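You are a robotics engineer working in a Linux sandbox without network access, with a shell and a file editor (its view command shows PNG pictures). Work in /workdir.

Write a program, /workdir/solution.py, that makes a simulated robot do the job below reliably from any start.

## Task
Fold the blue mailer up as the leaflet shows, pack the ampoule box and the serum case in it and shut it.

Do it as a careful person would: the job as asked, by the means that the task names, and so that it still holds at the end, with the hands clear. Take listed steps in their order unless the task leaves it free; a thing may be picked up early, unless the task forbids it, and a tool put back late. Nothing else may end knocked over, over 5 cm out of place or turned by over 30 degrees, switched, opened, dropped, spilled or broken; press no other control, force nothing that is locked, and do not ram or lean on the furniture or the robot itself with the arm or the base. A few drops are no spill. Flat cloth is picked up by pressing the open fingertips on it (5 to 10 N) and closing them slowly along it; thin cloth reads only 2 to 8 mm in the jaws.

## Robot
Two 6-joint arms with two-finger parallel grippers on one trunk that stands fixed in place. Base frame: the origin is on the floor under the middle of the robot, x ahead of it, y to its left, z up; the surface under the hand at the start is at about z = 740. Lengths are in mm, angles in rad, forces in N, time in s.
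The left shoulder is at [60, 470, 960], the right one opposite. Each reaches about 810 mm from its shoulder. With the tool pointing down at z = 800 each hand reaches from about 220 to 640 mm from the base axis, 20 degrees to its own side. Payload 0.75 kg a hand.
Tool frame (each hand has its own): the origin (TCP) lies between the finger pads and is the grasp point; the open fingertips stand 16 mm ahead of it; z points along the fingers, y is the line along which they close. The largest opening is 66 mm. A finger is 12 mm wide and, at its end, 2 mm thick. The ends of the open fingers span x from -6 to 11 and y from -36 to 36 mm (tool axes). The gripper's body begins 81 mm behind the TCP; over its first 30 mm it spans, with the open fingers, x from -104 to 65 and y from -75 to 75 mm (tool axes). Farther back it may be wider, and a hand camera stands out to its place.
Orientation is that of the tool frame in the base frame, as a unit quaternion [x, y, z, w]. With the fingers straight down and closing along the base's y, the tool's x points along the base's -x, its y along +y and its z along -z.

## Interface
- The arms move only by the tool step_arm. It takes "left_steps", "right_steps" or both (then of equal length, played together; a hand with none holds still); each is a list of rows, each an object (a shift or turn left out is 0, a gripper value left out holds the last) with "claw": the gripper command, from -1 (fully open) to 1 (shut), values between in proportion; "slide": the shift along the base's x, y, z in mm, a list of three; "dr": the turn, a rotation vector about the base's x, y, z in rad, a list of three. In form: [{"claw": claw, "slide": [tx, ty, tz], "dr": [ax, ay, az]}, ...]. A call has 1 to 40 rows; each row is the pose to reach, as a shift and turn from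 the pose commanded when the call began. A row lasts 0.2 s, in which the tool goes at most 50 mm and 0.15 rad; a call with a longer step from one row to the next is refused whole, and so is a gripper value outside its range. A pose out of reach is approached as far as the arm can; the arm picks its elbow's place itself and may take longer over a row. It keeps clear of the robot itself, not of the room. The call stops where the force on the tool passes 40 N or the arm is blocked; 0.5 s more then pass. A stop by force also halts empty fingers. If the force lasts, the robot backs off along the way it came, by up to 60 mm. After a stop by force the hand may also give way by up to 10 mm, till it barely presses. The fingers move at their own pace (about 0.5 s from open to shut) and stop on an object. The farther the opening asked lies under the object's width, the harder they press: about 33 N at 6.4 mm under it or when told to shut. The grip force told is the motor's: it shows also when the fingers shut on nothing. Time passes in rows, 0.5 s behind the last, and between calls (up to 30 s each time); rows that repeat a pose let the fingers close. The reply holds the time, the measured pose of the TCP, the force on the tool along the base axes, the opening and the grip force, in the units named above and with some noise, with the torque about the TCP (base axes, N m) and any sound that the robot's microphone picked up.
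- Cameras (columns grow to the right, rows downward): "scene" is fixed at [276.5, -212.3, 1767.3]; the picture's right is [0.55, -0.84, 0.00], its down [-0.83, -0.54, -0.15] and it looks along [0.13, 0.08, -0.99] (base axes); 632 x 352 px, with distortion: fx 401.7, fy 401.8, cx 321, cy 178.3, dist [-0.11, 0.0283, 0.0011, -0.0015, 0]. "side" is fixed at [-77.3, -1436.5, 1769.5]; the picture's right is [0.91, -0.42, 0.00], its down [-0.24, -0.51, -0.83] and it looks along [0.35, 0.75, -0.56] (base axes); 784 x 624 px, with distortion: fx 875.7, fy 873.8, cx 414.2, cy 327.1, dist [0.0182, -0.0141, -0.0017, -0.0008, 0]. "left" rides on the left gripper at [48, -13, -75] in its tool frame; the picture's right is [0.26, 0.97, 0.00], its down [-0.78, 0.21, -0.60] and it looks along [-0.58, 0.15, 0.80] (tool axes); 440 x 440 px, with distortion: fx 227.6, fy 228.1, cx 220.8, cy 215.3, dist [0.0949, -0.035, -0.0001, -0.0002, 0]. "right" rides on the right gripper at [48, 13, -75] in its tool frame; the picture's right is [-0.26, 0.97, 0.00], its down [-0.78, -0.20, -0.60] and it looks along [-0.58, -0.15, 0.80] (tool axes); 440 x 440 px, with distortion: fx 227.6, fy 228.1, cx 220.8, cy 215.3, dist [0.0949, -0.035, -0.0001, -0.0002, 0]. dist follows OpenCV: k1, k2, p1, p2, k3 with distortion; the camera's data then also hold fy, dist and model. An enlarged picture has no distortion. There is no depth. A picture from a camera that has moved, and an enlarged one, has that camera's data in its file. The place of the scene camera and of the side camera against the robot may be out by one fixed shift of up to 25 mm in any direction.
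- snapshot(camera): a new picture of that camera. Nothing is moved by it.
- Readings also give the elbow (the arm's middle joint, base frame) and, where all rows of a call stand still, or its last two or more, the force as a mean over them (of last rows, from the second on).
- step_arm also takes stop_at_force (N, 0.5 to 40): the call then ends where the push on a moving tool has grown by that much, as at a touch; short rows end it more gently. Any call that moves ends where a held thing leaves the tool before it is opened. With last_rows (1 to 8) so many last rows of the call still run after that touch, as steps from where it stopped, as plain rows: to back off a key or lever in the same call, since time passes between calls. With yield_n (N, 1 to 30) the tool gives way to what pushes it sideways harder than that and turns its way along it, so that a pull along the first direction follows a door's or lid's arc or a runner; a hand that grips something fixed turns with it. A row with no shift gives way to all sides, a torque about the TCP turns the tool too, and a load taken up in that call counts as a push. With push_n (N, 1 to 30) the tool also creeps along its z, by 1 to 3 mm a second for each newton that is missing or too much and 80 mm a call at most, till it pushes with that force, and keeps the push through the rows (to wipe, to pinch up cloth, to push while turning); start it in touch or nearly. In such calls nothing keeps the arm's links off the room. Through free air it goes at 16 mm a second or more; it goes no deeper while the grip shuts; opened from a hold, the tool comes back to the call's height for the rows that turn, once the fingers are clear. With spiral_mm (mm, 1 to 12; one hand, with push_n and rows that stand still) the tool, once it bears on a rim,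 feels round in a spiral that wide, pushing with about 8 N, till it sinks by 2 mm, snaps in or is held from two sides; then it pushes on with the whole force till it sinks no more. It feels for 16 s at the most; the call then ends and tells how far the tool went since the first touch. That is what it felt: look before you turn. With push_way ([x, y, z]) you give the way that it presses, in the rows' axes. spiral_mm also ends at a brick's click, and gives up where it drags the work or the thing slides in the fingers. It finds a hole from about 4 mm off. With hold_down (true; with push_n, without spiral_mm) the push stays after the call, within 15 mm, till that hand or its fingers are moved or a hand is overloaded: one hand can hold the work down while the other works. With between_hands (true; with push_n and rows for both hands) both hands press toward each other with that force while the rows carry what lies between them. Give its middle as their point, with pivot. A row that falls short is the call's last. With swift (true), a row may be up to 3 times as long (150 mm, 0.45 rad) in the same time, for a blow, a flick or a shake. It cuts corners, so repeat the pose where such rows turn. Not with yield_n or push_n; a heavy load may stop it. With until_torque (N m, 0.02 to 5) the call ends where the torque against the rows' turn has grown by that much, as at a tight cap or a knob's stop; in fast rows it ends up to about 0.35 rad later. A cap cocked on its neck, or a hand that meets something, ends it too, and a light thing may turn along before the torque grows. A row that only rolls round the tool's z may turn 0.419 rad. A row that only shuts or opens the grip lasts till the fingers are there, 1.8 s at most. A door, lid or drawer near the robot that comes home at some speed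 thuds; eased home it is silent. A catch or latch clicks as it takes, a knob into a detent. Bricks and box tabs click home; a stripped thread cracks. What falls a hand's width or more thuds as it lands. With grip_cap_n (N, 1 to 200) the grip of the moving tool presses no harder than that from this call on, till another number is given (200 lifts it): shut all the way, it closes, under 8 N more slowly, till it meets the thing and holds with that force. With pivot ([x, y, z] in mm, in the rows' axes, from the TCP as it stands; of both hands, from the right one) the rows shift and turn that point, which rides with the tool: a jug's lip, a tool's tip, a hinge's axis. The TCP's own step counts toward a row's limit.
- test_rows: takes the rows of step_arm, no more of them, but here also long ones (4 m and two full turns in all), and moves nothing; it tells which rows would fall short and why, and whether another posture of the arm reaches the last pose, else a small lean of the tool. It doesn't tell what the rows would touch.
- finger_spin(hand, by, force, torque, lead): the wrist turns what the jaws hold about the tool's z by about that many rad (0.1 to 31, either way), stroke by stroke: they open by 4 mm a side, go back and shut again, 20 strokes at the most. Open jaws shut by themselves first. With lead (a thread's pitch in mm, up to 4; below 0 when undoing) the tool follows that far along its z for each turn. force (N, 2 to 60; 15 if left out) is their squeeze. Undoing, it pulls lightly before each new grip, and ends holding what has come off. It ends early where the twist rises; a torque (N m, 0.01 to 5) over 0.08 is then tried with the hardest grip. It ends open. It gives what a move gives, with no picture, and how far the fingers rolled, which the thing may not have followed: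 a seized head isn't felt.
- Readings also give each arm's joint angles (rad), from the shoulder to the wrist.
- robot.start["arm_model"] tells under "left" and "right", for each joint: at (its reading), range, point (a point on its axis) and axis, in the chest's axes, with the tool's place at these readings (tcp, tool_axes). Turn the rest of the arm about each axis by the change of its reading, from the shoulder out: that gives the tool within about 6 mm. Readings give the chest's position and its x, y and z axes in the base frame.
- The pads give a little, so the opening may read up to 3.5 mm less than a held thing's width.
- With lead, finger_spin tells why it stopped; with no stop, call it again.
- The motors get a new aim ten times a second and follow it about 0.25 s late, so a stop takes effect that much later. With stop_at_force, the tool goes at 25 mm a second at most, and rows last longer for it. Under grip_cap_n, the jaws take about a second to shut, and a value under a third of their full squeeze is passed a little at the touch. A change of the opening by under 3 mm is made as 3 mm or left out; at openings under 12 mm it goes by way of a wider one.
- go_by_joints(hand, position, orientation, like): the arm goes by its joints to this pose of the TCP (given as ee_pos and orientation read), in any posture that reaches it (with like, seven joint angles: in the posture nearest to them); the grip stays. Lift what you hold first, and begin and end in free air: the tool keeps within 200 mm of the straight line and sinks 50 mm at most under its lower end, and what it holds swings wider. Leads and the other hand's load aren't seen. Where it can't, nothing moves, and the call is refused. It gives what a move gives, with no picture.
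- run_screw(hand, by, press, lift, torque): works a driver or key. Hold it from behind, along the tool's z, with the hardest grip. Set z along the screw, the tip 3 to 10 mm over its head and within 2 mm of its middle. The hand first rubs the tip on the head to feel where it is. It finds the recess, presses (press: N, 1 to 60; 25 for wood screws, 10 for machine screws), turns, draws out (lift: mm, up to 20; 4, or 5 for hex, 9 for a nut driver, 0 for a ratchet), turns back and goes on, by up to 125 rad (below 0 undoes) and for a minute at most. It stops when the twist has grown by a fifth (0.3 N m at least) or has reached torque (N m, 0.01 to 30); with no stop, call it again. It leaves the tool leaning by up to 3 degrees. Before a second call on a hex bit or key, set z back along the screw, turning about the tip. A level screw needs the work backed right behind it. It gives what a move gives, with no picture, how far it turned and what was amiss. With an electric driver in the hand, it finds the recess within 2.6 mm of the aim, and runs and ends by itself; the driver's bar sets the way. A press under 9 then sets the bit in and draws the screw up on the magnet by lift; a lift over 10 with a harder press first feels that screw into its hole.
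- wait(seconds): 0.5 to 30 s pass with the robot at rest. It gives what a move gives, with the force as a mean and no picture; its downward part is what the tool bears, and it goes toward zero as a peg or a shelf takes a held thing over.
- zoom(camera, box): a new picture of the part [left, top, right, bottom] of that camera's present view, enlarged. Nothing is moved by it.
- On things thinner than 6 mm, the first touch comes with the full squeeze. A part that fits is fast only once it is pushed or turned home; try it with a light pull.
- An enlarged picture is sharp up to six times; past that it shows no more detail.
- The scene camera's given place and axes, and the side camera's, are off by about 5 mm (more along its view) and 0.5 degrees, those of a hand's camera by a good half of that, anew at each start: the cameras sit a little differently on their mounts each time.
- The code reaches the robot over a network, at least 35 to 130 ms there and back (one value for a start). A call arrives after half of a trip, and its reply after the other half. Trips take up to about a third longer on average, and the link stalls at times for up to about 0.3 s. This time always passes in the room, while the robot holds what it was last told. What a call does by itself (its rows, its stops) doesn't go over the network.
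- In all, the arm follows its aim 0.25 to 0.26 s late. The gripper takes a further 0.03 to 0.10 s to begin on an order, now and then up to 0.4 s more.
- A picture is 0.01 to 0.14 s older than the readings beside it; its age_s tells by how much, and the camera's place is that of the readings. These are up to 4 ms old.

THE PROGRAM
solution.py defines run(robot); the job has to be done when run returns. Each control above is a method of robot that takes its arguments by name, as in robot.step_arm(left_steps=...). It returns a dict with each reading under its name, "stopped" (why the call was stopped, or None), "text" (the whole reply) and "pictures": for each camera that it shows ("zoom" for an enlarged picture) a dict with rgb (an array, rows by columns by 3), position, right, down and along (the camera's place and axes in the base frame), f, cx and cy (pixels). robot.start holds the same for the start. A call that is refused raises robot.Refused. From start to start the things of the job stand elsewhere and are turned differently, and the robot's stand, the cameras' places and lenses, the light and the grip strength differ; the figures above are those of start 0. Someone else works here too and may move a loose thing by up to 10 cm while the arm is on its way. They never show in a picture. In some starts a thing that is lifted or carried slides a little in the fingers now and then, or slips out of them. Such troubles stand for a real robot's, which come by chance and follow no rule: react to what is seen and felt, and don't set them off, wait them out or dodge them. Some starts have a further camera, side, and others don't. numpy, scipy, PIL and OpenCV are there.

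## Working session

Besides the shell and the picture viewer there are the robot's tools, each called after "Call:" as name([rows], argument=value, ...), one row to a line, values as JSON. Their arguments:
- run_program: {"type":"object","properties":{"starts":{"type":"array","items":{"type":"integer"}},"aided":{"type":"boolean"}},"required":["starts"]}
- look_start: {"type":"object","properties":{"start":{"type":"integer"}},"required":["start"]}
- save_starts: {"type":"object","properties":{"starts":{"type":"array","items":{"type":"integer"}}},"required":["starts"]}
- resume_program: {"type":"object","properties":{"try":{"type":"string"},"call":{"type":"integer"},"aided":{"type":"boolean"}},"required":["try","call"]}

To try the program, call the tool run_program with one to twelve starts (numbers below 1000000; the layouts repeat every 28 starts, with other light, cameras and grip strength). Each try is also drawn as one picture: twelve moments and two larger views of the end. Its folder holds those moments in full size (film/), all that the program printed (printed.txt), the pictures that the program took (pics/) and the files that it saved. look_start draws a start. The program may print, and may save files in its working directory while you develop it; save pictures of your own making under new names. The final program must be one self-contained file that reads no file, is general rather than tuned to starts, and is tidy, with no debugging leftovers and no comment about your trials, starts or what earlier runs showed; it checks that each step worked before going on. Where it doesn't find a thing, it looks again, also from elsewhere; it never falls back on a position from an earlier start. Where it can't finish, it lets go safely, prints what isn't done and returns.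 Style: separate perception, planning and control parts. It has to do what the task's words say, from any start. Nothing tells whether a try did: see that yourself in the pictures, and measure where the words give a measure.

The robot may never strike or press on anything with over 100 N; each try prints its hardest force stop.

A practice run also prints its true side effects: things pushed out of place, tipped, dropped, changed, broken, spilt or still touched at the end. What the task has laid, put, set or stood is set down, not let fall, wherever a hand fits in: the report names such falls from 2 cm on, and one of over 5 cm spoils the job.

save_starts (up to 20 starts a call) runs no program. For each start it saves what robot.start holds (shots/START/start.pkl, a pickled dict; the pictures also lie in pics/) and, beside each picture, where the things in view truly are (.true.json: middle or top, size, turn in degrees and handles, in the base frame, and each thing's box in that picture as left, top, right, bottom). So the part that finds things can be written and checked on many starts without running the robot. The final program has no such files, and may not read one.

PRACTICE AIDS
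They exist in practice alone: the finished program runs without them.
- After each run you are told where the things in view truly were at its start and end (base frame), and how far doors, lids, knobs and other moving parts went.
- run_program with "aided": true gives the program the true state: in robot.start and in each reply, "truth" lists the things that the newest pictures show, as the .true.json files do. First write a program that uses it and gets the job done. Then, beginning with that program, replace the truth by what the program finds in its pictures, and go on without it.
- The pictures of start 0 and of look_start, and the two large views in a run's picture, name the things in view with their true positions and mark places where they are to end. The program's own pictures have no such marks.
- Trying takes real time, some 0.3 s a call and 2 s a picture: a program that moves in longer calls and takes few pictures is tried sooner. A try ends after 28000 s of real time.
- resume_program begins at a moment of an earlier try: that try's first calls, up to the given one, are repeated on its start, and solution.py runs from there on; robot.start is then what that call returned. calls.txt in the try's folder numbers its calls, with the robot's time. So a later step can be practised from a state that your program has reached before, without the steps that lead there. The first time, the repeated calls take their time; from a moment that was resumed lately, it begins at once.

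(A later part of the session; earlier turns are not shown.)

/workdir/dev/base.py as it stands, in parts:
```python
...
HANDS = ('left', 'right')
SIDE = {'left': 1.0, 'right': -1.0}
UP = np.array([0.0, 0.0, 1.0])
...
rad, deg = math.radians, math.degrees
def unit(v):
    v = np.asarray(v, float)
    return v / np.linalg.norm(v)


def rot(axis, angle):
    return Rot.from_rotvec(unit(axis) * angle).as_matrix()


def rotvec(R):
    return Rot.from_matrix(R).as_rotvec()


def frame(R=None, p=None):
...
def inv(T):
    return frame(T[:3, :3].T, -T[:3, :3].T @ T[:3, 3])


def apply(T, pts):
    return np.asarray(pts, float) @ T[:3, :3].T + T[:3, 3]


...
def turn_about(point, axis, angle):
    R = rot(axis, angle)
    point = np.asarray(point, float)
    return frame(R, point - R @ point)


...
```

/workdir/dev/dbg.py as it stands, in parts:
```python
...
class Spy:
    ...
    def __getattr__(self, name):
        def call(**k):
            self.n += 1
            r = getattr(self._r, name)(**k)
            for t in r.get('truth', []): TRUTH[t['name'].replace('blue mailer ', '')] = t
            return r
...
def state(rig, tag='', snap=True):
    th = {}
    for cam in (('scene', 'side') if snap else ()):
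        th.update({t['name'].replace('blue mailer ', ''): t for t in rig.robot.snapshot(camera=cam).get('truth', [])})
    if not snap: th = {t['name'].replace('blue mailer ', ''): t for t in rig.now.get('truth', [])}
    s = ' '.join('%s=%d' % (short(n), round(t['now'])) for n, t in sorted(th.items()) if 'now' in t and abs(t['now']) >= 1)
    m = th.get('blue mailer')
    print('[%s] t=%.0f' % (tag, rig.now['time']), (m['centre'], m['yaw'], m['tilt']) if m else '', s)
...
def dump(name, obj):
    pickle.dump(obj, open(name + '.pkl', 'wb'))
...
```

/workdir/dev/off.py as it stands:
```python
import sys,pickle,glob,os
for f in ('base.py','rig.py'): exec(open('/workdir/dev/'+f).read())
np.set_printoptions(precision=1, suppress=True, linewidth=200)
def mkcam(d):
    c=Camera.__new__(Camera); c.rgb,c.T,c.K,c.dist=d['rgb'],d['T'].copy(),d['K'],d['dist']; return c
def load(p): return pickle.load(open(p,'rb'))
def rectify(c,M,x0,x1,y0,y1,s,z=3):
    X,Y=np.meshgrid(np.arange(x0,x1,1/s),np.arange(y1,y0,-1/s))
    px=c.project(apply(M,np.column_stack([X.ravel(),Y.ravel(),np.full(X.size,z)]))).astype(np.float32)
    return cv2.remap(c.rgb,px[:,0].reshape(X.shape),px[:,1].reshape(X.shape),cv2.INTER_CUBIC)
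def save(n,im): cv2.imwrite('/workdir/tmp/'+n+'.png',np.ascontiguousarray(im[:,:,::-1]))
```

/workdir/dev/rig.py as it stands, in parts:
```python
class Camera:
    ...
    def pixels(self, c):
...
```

View /workdir/tmp/a.png

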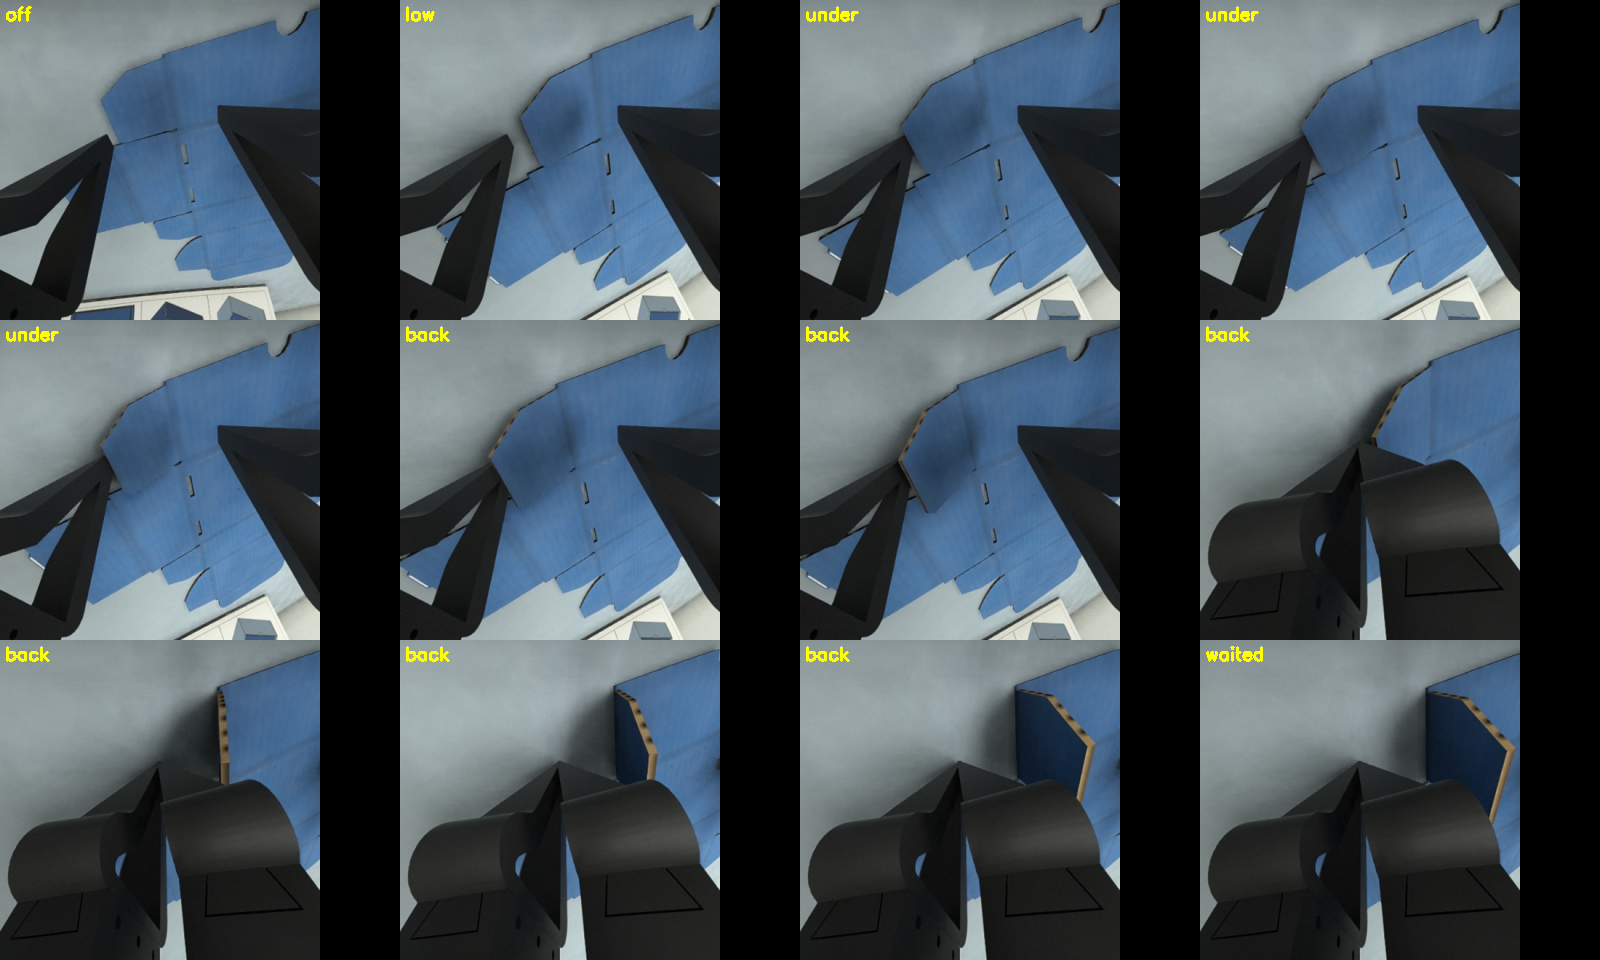

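```bash
cd /workdir
python3 - <<'EOF'
exec(open('/workdir/dev/off.py').read())
import json,collections
np.set_printoptions(precision=2)
acc=collections.defaultdict(list)
for s in range(14):
    th={}
    for f in glob.glob(f'shots/{s}/pics/*.true.json'):
        for t in json.load(open(f))['things']: th[t['name'].replace('blue mailer ','')]=t
    m=th['blue mailer']; M=frame(rot(UP,rad(m['yaw'])),[*m['centre'][:2],740])
    for n,t in th.items():
        if 'pivot' in t and ('wall' in n or 'ear' in n or 'lid' in n or 'tuck' in n):
            p=apply(inv(M),t['pivot'])[:2]; c=apply(inv(M),t['centre'])[:2]
            acc[n.replace('left ','').replace('right ','')].append(np.abs(np.r_[p,c]))
for n,v in acc.items(): print(n,len(v),np.mean(v,0))
EOF
cat > dev/model.py <<'EOF'


TABLE_Z = 740.0
BOARD = 3.0
BLUE, CUT, CLEAR = 0, 1, 2


class Panel:
    """One stiff panel of the blank, in the flat blank's frame: X to the right, Y towards the lid, Z up."""

    def __init__(self, parent, hinge, outward, outline, holes=()):
        self.parent, self.outward = parent, np.array([*outward, 0.0])
        self.hinge = np.array([*hinge, BOARD / 2])
        self.axis = np.cross(self.outward, UP)
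        self.rings = [np.array(r, float) for r in (outline, *holes)]
        self.corner = self.rings[0].min(0) - 2
        self.mask = np.zeros((np.ptp(self.rings[0], axis=0)[::-1] * 4 + 16).astype(int), np.uint8)
        for k, ring in enumerate(self.rings):
            cv2.fillPoly(self.mask, [np.round(((ring - self.corner) * 4 - 0.5) * 16).astype(np.int32)], int(k == 0), shift=4)
        points, tangents = [], []
        for ring in self.rings:
            for a, b in zip(ring, np.roll(ring, -1, 0)):
                n = int(np.linalg.norm(b - a) / 4)
                for t in (np.arange(n) + 0.5) / max(n, 1):
                    for z in (0.0, BOARD):
                        points.append([*(a + t * (b - a)), z])
                        tangents.append([*unit(b - a), 0.0])
        self.points, self.tangents = np.array(points), np.array(tangents)

    def covers(self, xy):
        i = np.clip(((xy - self.corner) * 4), 0, np.array(self.mask.shape[::-1]) - 1).astype(int)
        return self.mask[i[:, 1], i[:, 0]] > 0


def build_blank():
    def both(half):
        return half + [(-x, y) for x, y in half[::-1]]

    def flip(points, sx, sy=1):
        return [(sx * x, sy * y) for x, y in points]

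    slot = [(85.1, 18.7), (89.6, 18.7), (89.6, 43.6), (85.1, 43.6)]
    ear = [(90, 62.6), (143, 62.9), (145.9, 65.9), (145.9, 102.6), (121.5, 116.6), (90, 118.7)]
    wing = [(82, 123.6), (90.2, 124.7), (101.1, 131.2), (112, 141.6), (123.5, 156), (134.8, 172.7), (134.8, 211), (82, 229.9)]
    tab = [(221.6, 18.9), (224.8, 21.5), (224.8, 40.7), (221.6, 43.3)]
    panels = {
        'base': Panel(None, (0, 0), (1, 0), both([(93.2, -59.3), (93.2, 59.3)]), [flip(slot, a, b) for a in (1, -1) for b in (1, -1)]),
        'front': Panel('base', (0, -59.3), (0, -1), both([(91.3, -59.3), (91.3, -120.9), (11, -120.9), (9.5, -115.4), (5.5, -111.4), (0.1, -110)])),
        'back': Panel('base', (0, 59.3), (0, 1), both([(91.3, 59.3), (91.3, 121.1)])),
        'lid': Panel('back', (0, 120.2), (0, 1), both([(83.3, 120.2), (83.3, 236.2)])),
        'tuck': Panel('lid', (0, 234.8), (0, 1), both([(78, 234.8), (77.9, 267.2), (76.5, 276.1), (71.6, 284.1), (63.8, 289.3), (55, 291)]))}
    for hand in HANDS:
        s = -SIDE[hand]
        panels[hand + ' front ear'] = Panel('front', (s * 89.8, 0), (s, 0), flip(ear, s, -1))
        panels[hand + ' back ear'] = Panel('back', (s * 89.8, 0), (s, 0), flip(ear, s))
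        panels[hand + ' wing'] = Panel('lid', (s * 81.8, 0), (s, 0), flip(wing, s))
        panels[hand + ' outer'] = Panel('base', (s * 93.2, 0), (s, 0), flip([(93.2, -60.7), (156.1, -60.7), (156.1, 60.7), (93.2, 60.7)], s))
        panels[hand + ' top'] = Panel(hand + ' outer', (s * 154.6, 0), (s, 0), flip([(154.6, -56.6), (161.4, -56.6), (161.4, 56.6), (154.6, 56.6)], s))
        panels[hand + ' inner'] = Panel(hand + ' top', (s * 161.4, 0), (s, 0),
                                        flip([(161.4, -56.5), (221.6, -53.5)] + flip(tab, 1, -1)[::-1] + tab + [(221.6, 53.5), (161.4, 56.5)], s))
    return panels


PANELS = build_blank()


class Mailer:
    """Where the mailer lies (T) and how far each crease is folded (degrees, 0 is flat)."""

    def __init__(self, T, angles=None):
        self.T = T
        self.angles = dict(angles or {n: 0.0 for n in PANELS})

    def folded(self, changes):
        return Mailer(self.T, {**self.angles, **changes})

    def frames(self):
        out = {}
        for name, p in PANELS.items():
            out[name] = self.T if p.parent is None else out[p.parent] @ turn_about(p.hinge, p.axis, rad(self.angles[name]))
        return out

    def cast(self, eye, rays):
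        """What each ray from the eye meets first (BLUE, CUT or CLEAR), and at what multiple of its length."""
        kind, depth = np.full(len(rays), CLEAR), np.full(len(rays), np.inf)
        for name, T in self.frames().items():
            o, d = apply(inv(T), eye), rays @ T[:3, :3]
            dz = np.where(np.abs(d[:, 2]) < 1e-6, 1e-6, d[:, 2])
            for k, z in enumerate(np.linspace(BOARD, 0, 4)[::1 if o[2] > BOARD / 2 else -1]):
                t = (z - o[2]) / dz
                hit = (t > 0) & (t < depth) & PANELS[name].covers(o[:2] + d[:, :2] * t[:, None])
                kind[hit], depth[hit] = (CUT if k else BLUE), t[hit]
        return kind, depth
EOF
cat > dev/see.py <<'EOF'


def sample(image, px):
    px = np.asarray(px, np.float32)
    return cv2.remap(image, px[..., 0], px[..., 1], cv2.INTER_LINEAR, borderMode=cv2.BORDER_CONSTANT, borderValue=np.nan)


class View:
    """A picture prepared for finding the borders of the mailer's blue faces."""

    def __init__(self, cam):
        self.cam = cam
        rgb = cv2.GaussianBlur(cam.rgb.astype(np.float32), (0, 0), 0.7)
        self.tint = rgb[..., 2] - rgb[..., 0]
        self.blue = self.tint / (rgb[..., 2] + rgb[..., 0] + 16)
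        dark = ((rgb.max(2) < 85) & (np.abs(self.blue) < 0.16)).astype(np.uint8)
        self.robot = cv2.dilate(cv2.morphologyEx(dark, cv2.MORPH_OPEN, np.ones((7, 7))), np.ones((5, 5))).astype(np.float32)

    def borders(self, mailer, T):
        """Visible border points of the model seen from T: panel names, flat points, pixels, normals out of the blue."""
        frames, cam = mailer.frames(), self.cam
        names = np.concatenate([[n] * len(p.points) for n, p in PANELS.items()])
        flat = np.vstack([p.points for p in PANELS.values()])
        at = apply(inv(T), np.vstack([apply(frames[n], p.points) for n, p in PANELS.items()]))
        along = np.vstack([p.tangents @ frames[n][:3, :3].T for n, p in PANELS.items()]) @ T[:3, :3]
        px = cam.pixels(at)
        size = np.array(cam.rgb.shape[1::-1])
        keep = (at[:, 2] > 20) & (np.hypot(at[:, 0], at[:, 1]) < 1.4 * at[:, 2]) & (px > 3).all(1) & (px < size - 4).all(1)
        names, flat, at, along, px = names[keep], flat[keep], at[keep], along[keep], px[keep]
        across = np.cross(at, along)
        across /= np.linalg.norm(across, axis=1, keepdims=True)
        normal = cam.pixels(at + along * 0.2) - px
        normal = normal[:, ::-1] * [1, -1] / (np.linalg.norm(normal, axis=1, keepdims=True) + 1e-9)
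        normal *= np.sign(((cam.pixels(at + across * 0.2) - px) * normal).sum(1))[:, None]
        pixel = np.maximum(at[:, 2] / cam.K[0, 0], 0.3)[:, None]
        kinds, depths = zip(*(mailer.cast(T[:3, 3], (at + across * pixel * k) @ T[:3, :3].T) for k in (-2.0, -0.7, 0.7, 2.0)))
        blue = np.array(kinds) == BLUE
        near = np.minimum(depths[1], depths[2]) > 1 - 6 / np.linalg.norm(at, axis=1)
        keep = (blue[0] == blue[1]) & (blue[2] == blue[3]) & (blue[1] != blue[2]) & near
        normal *= np.where(blue[1], 1, -1)[:, None]
        return names[keep], flat[keep], px[keep], normal[keep]

    def match(self, px, normal, reach):
        """How far along each normal the blue ends, and whether such an end is seen."""
        s = np.arange(-reach - 3, reach + 3.1, 0.5)
        at = px[:, None] + normal[:, None] * s[None, :, None]
        blue, robot = sample(self.blue, at), sample(self.robot, at)
        fall = np.nan_to_num(blue[:, :-6] - blue[:, 6:])
        fall[(blue[:, :-6] < 0.2) | (blue[:, 6:] > 0.24) | ~(robot[:, 6:] < 0.5)] = 0
        i = np.clip(np.argmax(fall * (1 - 0.4 * (s[3:-3] / (reach + 1)) ** 2), axis=1), 3, fall.shape[1] - 4)
        rows = np.arange(len(px))[:, None]
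        window = i[:, None] + 3 + np.arange(-5, 6)
        step = np.maximum(np.nan_to_num(blue[rows, window[:, :-1]] - blue[rows, window[:, 1:]]), 0) ** 2
        where = (step * (s[window[:, :-1]] + 0.25)).sum(1) / (step.sum(1) + 1e-9)
        return where, fall[rows[:, 0], i] > 0.1


def fit_borders(views, state, spread, reaches):
    """Parameters x with state(x) = (mailer, camera poses) that lay the model's borders on the pictures' borders.

    Returns x, its covariance, and for each panel the counts of border points in plain view and of those that fit."""
    x, spread = np.zeros(len(spread)), np.asarray(spread, float)
    for reach in reaches:
        mailer, poses = state(x)
        found, counts = [], {n: np.zeros(2) for n in PANELS}
        for view, T in zip(views, poses):
            names, flat, px, normal = view.borders(mailer, T)
            where, seen = view.match(px, normal, reach) if len(px) else (np.zeros(0), np.zeros(0, bool))
            found.append((names[seen], flat[seen], (px + normal * where[:, None])[seen], normal[seen]))
            if len(px):
                plain = sample(view.robot, px[:, None])[:, 0] < 0.5
                for n in PANELS:
                    counts[n] += [((names == n) & plain).sum(), ((names == n) & seen & (np.abs(where) < 1.8)).sum()]

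        def misses(x):
            mailer, poses = state(x)
            frames, out = mailer.frames(), []
            for view, T, (names, flat, goal, normal) in zip(views, poses, found):
                at = np.zeros_like(flat)
                for n in PANELS:
                    at[names == n] = apply(inv(T) @ frames[n], flat[names == n])
                out.append(((view.cam.pixels(at) - goal) * normal).sum(1))
            return np.concatenate(out)

        r = misses(x)
        J = np.column_stack([(misses(x + d * 1e-3) - r) / 1e-3 for d in np.diag(spread)])
        z, dz = x / spread, np.zeros(len(x))
        for soft in np.geomspace(reach / 2, max(0.7, reach / 8), 5):
            w = 0.5 / (1 + ((r + J @ dz) / soft) ** 2) ** 2 / max(1.0, soft) ** 2
            H = J.T @ (J * w[:, None]) + np.eye(len(x))
            dz = -np.linalg.solve(H, J.T @ (w * r) + z)
        x = (z + dz) * spread
    return x, np.linalg.inv(H) * np.outer(spread, spread), counts


def nudge(x):
    return frame(Rot.from_rotvec(x[3:6]).as_matrix(), x[:3])
EOF
sed -i "s/for f in ('base.py','rig.py'): exec/for f in open('\/workdir\/dev\/parts.txt').read().split(): exec/" dev/off.py; echo "base.py rig.py model.py see.py" > dev/parts.txt
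cat >> dev/off.py <<'EOF'
def overlay(view,mailer,T,scale=1):
    im=cv2.resize(view.cam.rgb,None,fx=scale,fy=scale,interpolation=cv2.INTER_CUBIC)
    names,flat,px,nrm=view.borders(mailer,T)
    if len(px):
        w,ok=view.match(px,nrm,3)
        for p,o,d in zip(px,ok,w): cv2.circle(im,tuple(np.round((p+.5)*scale-.5).astype(int)),1,(255,255,0) if o and abs(d)<1.8 else (255,0,0),-1)
    return im
def grid(ims,n):
    ims=ims+[0*ims[0]]*(-len(ims)%n); return np.vstack([np.hstack(ims[i:i+n]) for i in range(0,len(ims),n)])
EOF
cat > dev/t1.py <<'EOF'
exec(open('/workdir/dev/off.py').read())
import time
d=load('runs/008_start9/log.pkl'); M=d['M']; m=Mailer(M); ims=[]; out=[]
for p in d['pics']:
    v=View(mkcam(p['cam'])); rel=inv(p['pose'])@v.cam.T; t=time.time()
    x,C,cnt=fit_borders([v],lambda x:(m,[p['pose']@nudge(x)@rel]),[8,8,8,.06,.06,.06],[28,20,14,10,6,4,3,3])
    T=p['pose']@nudge(x); c=sum(cnt.values())
    print(p['h'][0],np.round(p['q'],1),'dp',T[:3,3]-p['pose'][:3,3],'rot w',np.degrees(rotvec(T[:3,:3]@p['pose'][:3,:3].T)),'tool',np.degrees(x[3:]),c,'sd',np.sqrt(np.diag(C))[:3].max().round(1))
    ims.append(overlay(v,m,T@rel)); out.append(dict(p,true=T,c=c,C=C))
print(time.time()-t); pickle.dump(out,open('tmp/fit8.pkl','wb'))
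save('a',grid(ims[::7][:6],3))
EOF
python3 dev/t1.py
```

```text
back ear 20 [ 89.87  90.42 116.05  88.53]
lid wing 13 [ 81.59 176.11 104.27 178.81]
inner wall 24 [161.13   0.95 191.1    0.96]
wall top 25 [154.36   0.85 157.96   0.9 ]
outer wall 26 [ 93.24   0.52 124.03   0.68]
back wall 12 [ 0.39 59.03  0.39 89.74]
lid 6 [  0.85 119.97   1.14 177.55]
front ear 21 [ 89.82  90.17 116.17  88.28]
front wall 11 [ 0.57 58.97  0.62 89.15]
tuck flap 4 [  1.39 234.9    1.49 261.75]
r [ 0.8  0.4  2.2  1.6  0.5 -1.7] dp [-0.6  1.2 -0.8] rot w [0.2 0.2 1.1] tool [-0.8  0.3 -0.7] [214. 198.] sd 0.4
r [ 0.8  0.7  1.4  0.7  0.8 -0.2] dp [ 2.1 -1.1 -2.2] rot w [-0.9  0.1  0.9] tool [ 0.4  1.  -0.6] [198. 189.] sd 0.8
r [ 0.9  0.7  1.3  0.7  0.7 -0.1] dp [ 2.2 -1.9 -2. ] rot w [-0.7  0.2  0.9] tool [ 0.3  0.9 -0.6] [164. 163.] sd 0.9
r [ 1.1  0.3  2.  -0.4  0.5  0.8] dp [ 3.2 -2.1 -0.4] rot w [-1.1 -0.5  0.4] tool [ 0.9  0.2 -0.9] [266. 239.] sd 0.5
r [ 1.   0.7  1.3  0.1  0.6 -0.3] dp [ 3.7 -1.  -2.2] rot w [-1.1 -0.   0.6] tool [ 0.1  1.  -0.7] [167. 162.] sd 1.0
r [ 0.9  0.8  1.2  0.4  0.7 -0.5] dp [ 3.3 -1.7 -1.5] rot w [-1.2  0.1  0.6] tool [ 0.1  1.3 -0.5] [170. 157.] sd 0.7
r [0.8 0.8 1.2 0.6 0.9 0.5] dp [ 1.3 -1.6 -2.5] rot w [-0.9  0.1  0.7] tool [ 1.   0.4 -0.4] [266. 246.] sd 0.5
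r [ 1.   0.6  1.6  0.8  0.6 -0.5] dp [ 1.4 -0.5 -3. ] rot w [-0.7 -0.   1. ] tool [ 0.   1.  -0.7] [167. 164.] sd 0.9
r [ 1.   0.6  1.7  0.8  0.5 -0.5] dp [ 1.  -0.5 -2.9] rot w [-0.7  0.   1. ] tool [-0.   0.9 -0.8] [197. 196.] sd 0.7
r [ 1.   0.7  1.7  1.3  0.2 -1.4] dp [ 0.6  2.2 -2.3] rot w [-0.4  0.1  1.1] tool [-0.7  0.4 -0.8] [176. 142.] sd 0.5
r [ 1.1  1.   0.8 -0.   1.1  0.2] dp [ 4.7 -1.7 -1.3] rot w [-1.2 -0.3  0.2] tool [ 0.9  0.7 -0.4] [143. 122.] sd 0.8
r [1.  0.7 1.2 0.1 0.8 0.1] dp [ 3.6 -1.1 -0.6] rot w [-1.6 -0.2  0.3] tool [ 1.1  1.2 -0.6] [162. 127.] sd 0.9
r [ 1.   0.5  1.8  1.1  0.3 -0.6] dp [-0.5  0.5 -2.1] rot w [-0.3 -0.1  1. ] tool [-0.3  0.6 -0.8] [142. 129.] sd 1.4
r [ 1.   0.9  1.   0.2  1.  -0.2] dp [ 4.2 -1.7 -0.9] rot w [-1.7 -0.1  0.4] tool [ 0.7  1.6 -0.4] [121. 103.] sd 1.0
r [ 1.1  0.8  1.3  0.1  0.9 -0.2] dp [ 3.4 -1.4 -1.3] rot w [-1.4 -0.4  0.2] tool [ 0.8  1.2 -0.4] [197. 170.] sd 0.6
r [ 1.   0.5  1.8  0.2  0.3 -0.1] dp [ 1.3  0.3 -2. ] rot w [-1.1  0.1  0.3] tool [ 0.4  0.9 -0.6] [185. 166.] sd 0.9
r [ 0.7  0.8  1.2  0.9  1.2 -0.6] dp [ 1.5 -1.4 -2.7] rot w [-0.7  0.2  0.9] tool [ 0.2  1.1 -0.3] [206. 178.] sd 1.0
r [ 0.8  0.8  1.2  0.8  1.  -0.5] dp [ 1.9 -1.4 -2.9] rot w [-0.7  0.1  0.9] tool [ 0.2  1.1 -0.4] [193. 171.] sd 0.7
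r [ 1.   1.   0.7  0.4  1.3 -0.7] dp [ 3.5 -1.5 -2.6] rot w [-1.2 -0.4  0.3] tool [ 0.4  1.3 -0.1] [185. 158.] sd 0.5
r [1.  0.9 1.1 0.3 1.  0.9] dp [ 2.8 -1.7 -2.5] rot w [-1.1 -0.3  0.5] tool [ 1.2 -0.1 -0.4] [268. 227.] sd 0.3
r [1.  0.9 1.1 0.4 1.  0.9] dp [ 2.5 -1.7 -2.7] rot w [-1.2 -0.2  0.4] tool [ 1.2 -0.1 -0.3] [277. 237.] sd 0.4
l [ 0.8  0.6  1.8  1.1  0.7 -0.6] dp [-3.9  1.6  0.7] rot w [1.4 0.6 1.4] tool [-1.2  0.1 -1.7] [252. 214.] sd 0.3
l [0.9 0.7 1.5 0.4 1.  0.4] dp [-1.6 -0.9  1.7] rot w [ 1.1 -0.8  2.1] tool [-1.  -1.1 -2. ] [203. 173.] sd 0.5
l [0.9 0.6 1.6 0.5 0.8 0.2] dp [-2.8 -0.3  1.7] rot w [ 1.2 -0.4  2. ] tool [-1.1 -0.8 -1.9] [213. 176.] sd 0.4
l [1.1 0.7 1.5 0.2 0.8 0.7] dp [-4.2 -1.9  1.9] rot w [ 0.2 -0.8  2. ] tool [-0.4 -1.2 -1.7] [292. 274.] sd 0.3
l [ 1.   0.5  1.9  0.7  0.4 -0.6] dp [-4.5  1.8  1.6] rot w [0.3 0.2 1.7] tool [-0.7 -0.1 -1.6] [232. 208.] sd 0.4
l [ 1.   0.5  1.8  0.5  0.5 -0.2] dp [-5.1  0.3  1.8] rot w [-0.  -0.   1.8] tool [-0.7 -0.5 -1.6] [238. 184.] sd 0.5
l [ 1.   0.5  2.   2.8  0.4 -1.9] dp [-10.    0.5  -0.4] rot w [0.4 1.8 0.5] tool [-0.7  1.  -1.5] [304. 238.] sd 0.4
l [ 1.   0.5  1.8  0.7  0.4 -0.1] dp [-4.6  0.   2.2] rot w [0.3 0.2 1.7] tool [-0.7 -0.5 -1.5] [309. 231.] sd 0.4
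l [ 1.   0.6  1.8  0.8  0.4 -0.2] dp [-5.   0.3  1.7] rot w [0.3 0.2 1.7] tool [-0.7 -0.5 -1.5] [277. 223.] sd 0.3
l [ 1.   0.8  1.4  1.1  0.6 -0.8] dp [-5.7  2.1 -0.9] rot w [1.1 0.7 1.5] tool [-1.   0.3 -1.7] [184. 133.] sd 1.2
l [ 1.1  0.6  1.5 -0.4  0.5  1.2] dp [-5.5 -5.   3.7] rot w [-1.2 -0.1  1. ] tool [ 0.6 -0.6 -1.3] [220. 190.] sd 0.9
l [ 1.1  0.7  1.3 -0.2  0.8  1. ] dp [-4.1 -3.8  3.8] rot w [-1.  -0.5  1.5] tool [ 0.3 -1.1 -1.5] [206. 177.] sd 0.8
l [ 1.1  0.4  1.9  0.5  0.3 -0.4] dp [-6.4 -0.1  1.9] rot w [-0.4  0.3  1.6] tool [-0.5 -0.5 -1.5] [196. 157.] sd 0.8
l [ 1.1  0.6  1.8  0.9  0.3 -0. ] dp [-5.2  0.   2. ] rot w [0.1 0.4 1.5] tool [-0.4 -0.5 -1.4] [322. 241.] sd 0.6
l [ 1.2  0.5  1.9  1.3  0.1 -0.2] dp [-6.  -0.1  1.8] rot w [-0.1  0.4  1.5] tool [-0.3 -0.6 -1.4] [388. 307.] sd 0.4
l [1.  0.6 1.9 0.  0.3 0.9] dp [-4.7 -3.3  3.1] rot w [-0.7 -0.1  1.4] tool [ 0.3 -0.7 -1.4] [181. 138.] sd 0.6
l [ 1.2  0.5  1.8 -0.3  0.3  0.3] dp [-7. -1.  3.] rot w [-1.1  0.3  1.1] tool [ 0.  -0.8 -1.4] [198. 172.] sd 0.5
l [ 1.1  0.4  1.9 -0.   0.2 -0. ] dp [-6.4 -0.1  2.8] rot w [-1.   0.4  1.2] tool [-0.  -0.7 -1.4] [195. 165.] sd 0.5
l [ 0.9  0.4  2.   1.1  0.4 -0.2] dp [-4.7  0.4  2.6] rot w [0.5 0.6 1.6] tool [-0.8 -0.5 -1.5] [352. 248.] sd 0.4
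l [ 0.9  0.7  1.7  1.3  0.6 -1.1] dp [-5.6  3.4 -0.8] rot w [1.2 0.8 1.3] tool [-0.8  0.6 -1.7] [214. 163.] sd 1.3
l [ 0.9  0.7  1.8  1.4  0.6 -1.1] dp [-5.6  3.7 -1. ] rot w [1.6 0.8 1.2] tool [-1.   0.7 -1.8] [210. 186.] sd 0.3
0.2317793369293213
```

View /workdir/tmp/a.png

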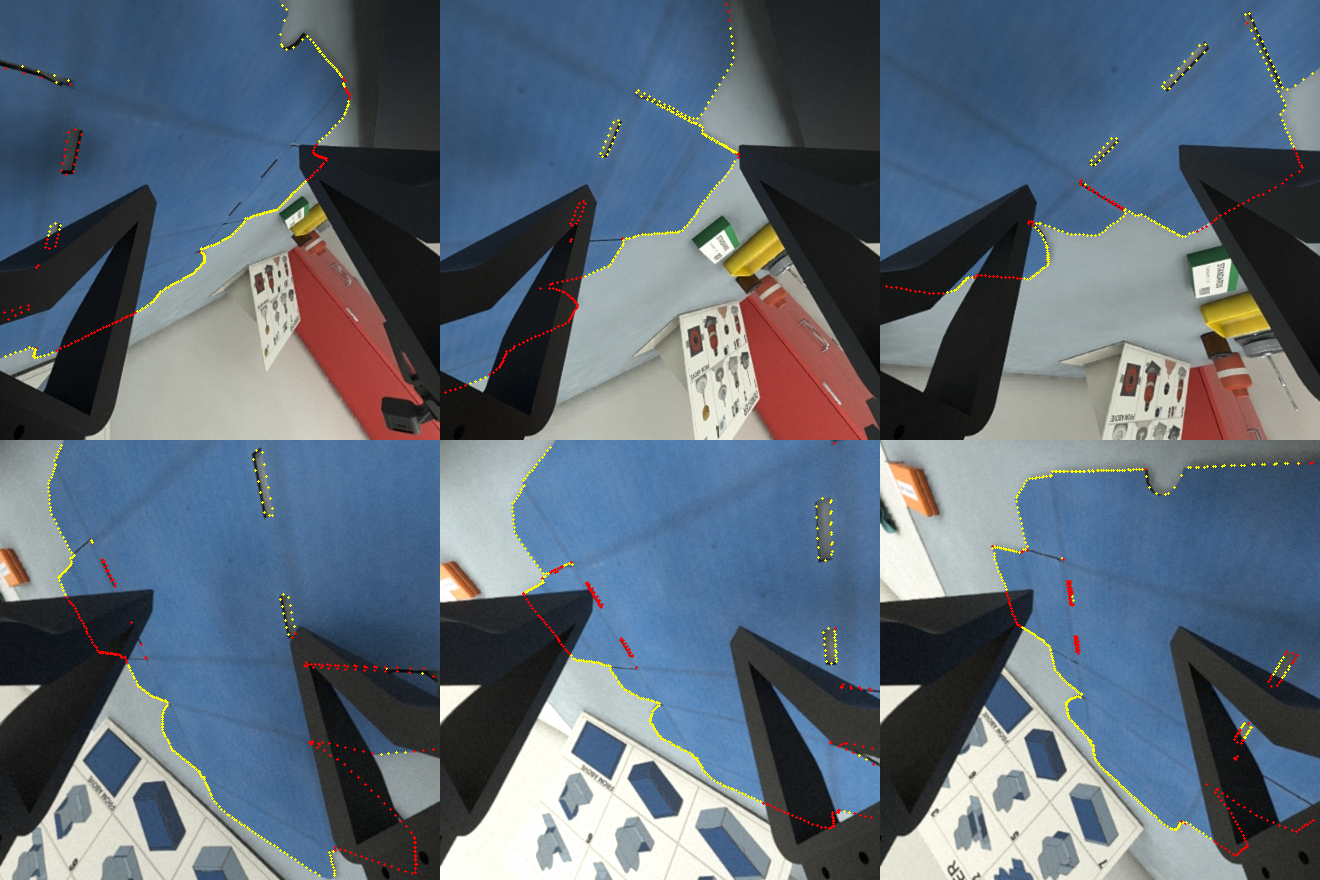

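```bash
cd /workdir; ls; ls dev
```

```text
__pycache__
dev
pics
runs
shots
solution.py
start0
tmp
base.py
dbg.py
e1.py
e2.py
e3.py
e4.py
e5.py
e6.py
e7.py
e8.py
last.sh
mk.py
mk.sh
model.py
off.py
parts.txt
rig.py
see.py
t1.py
```

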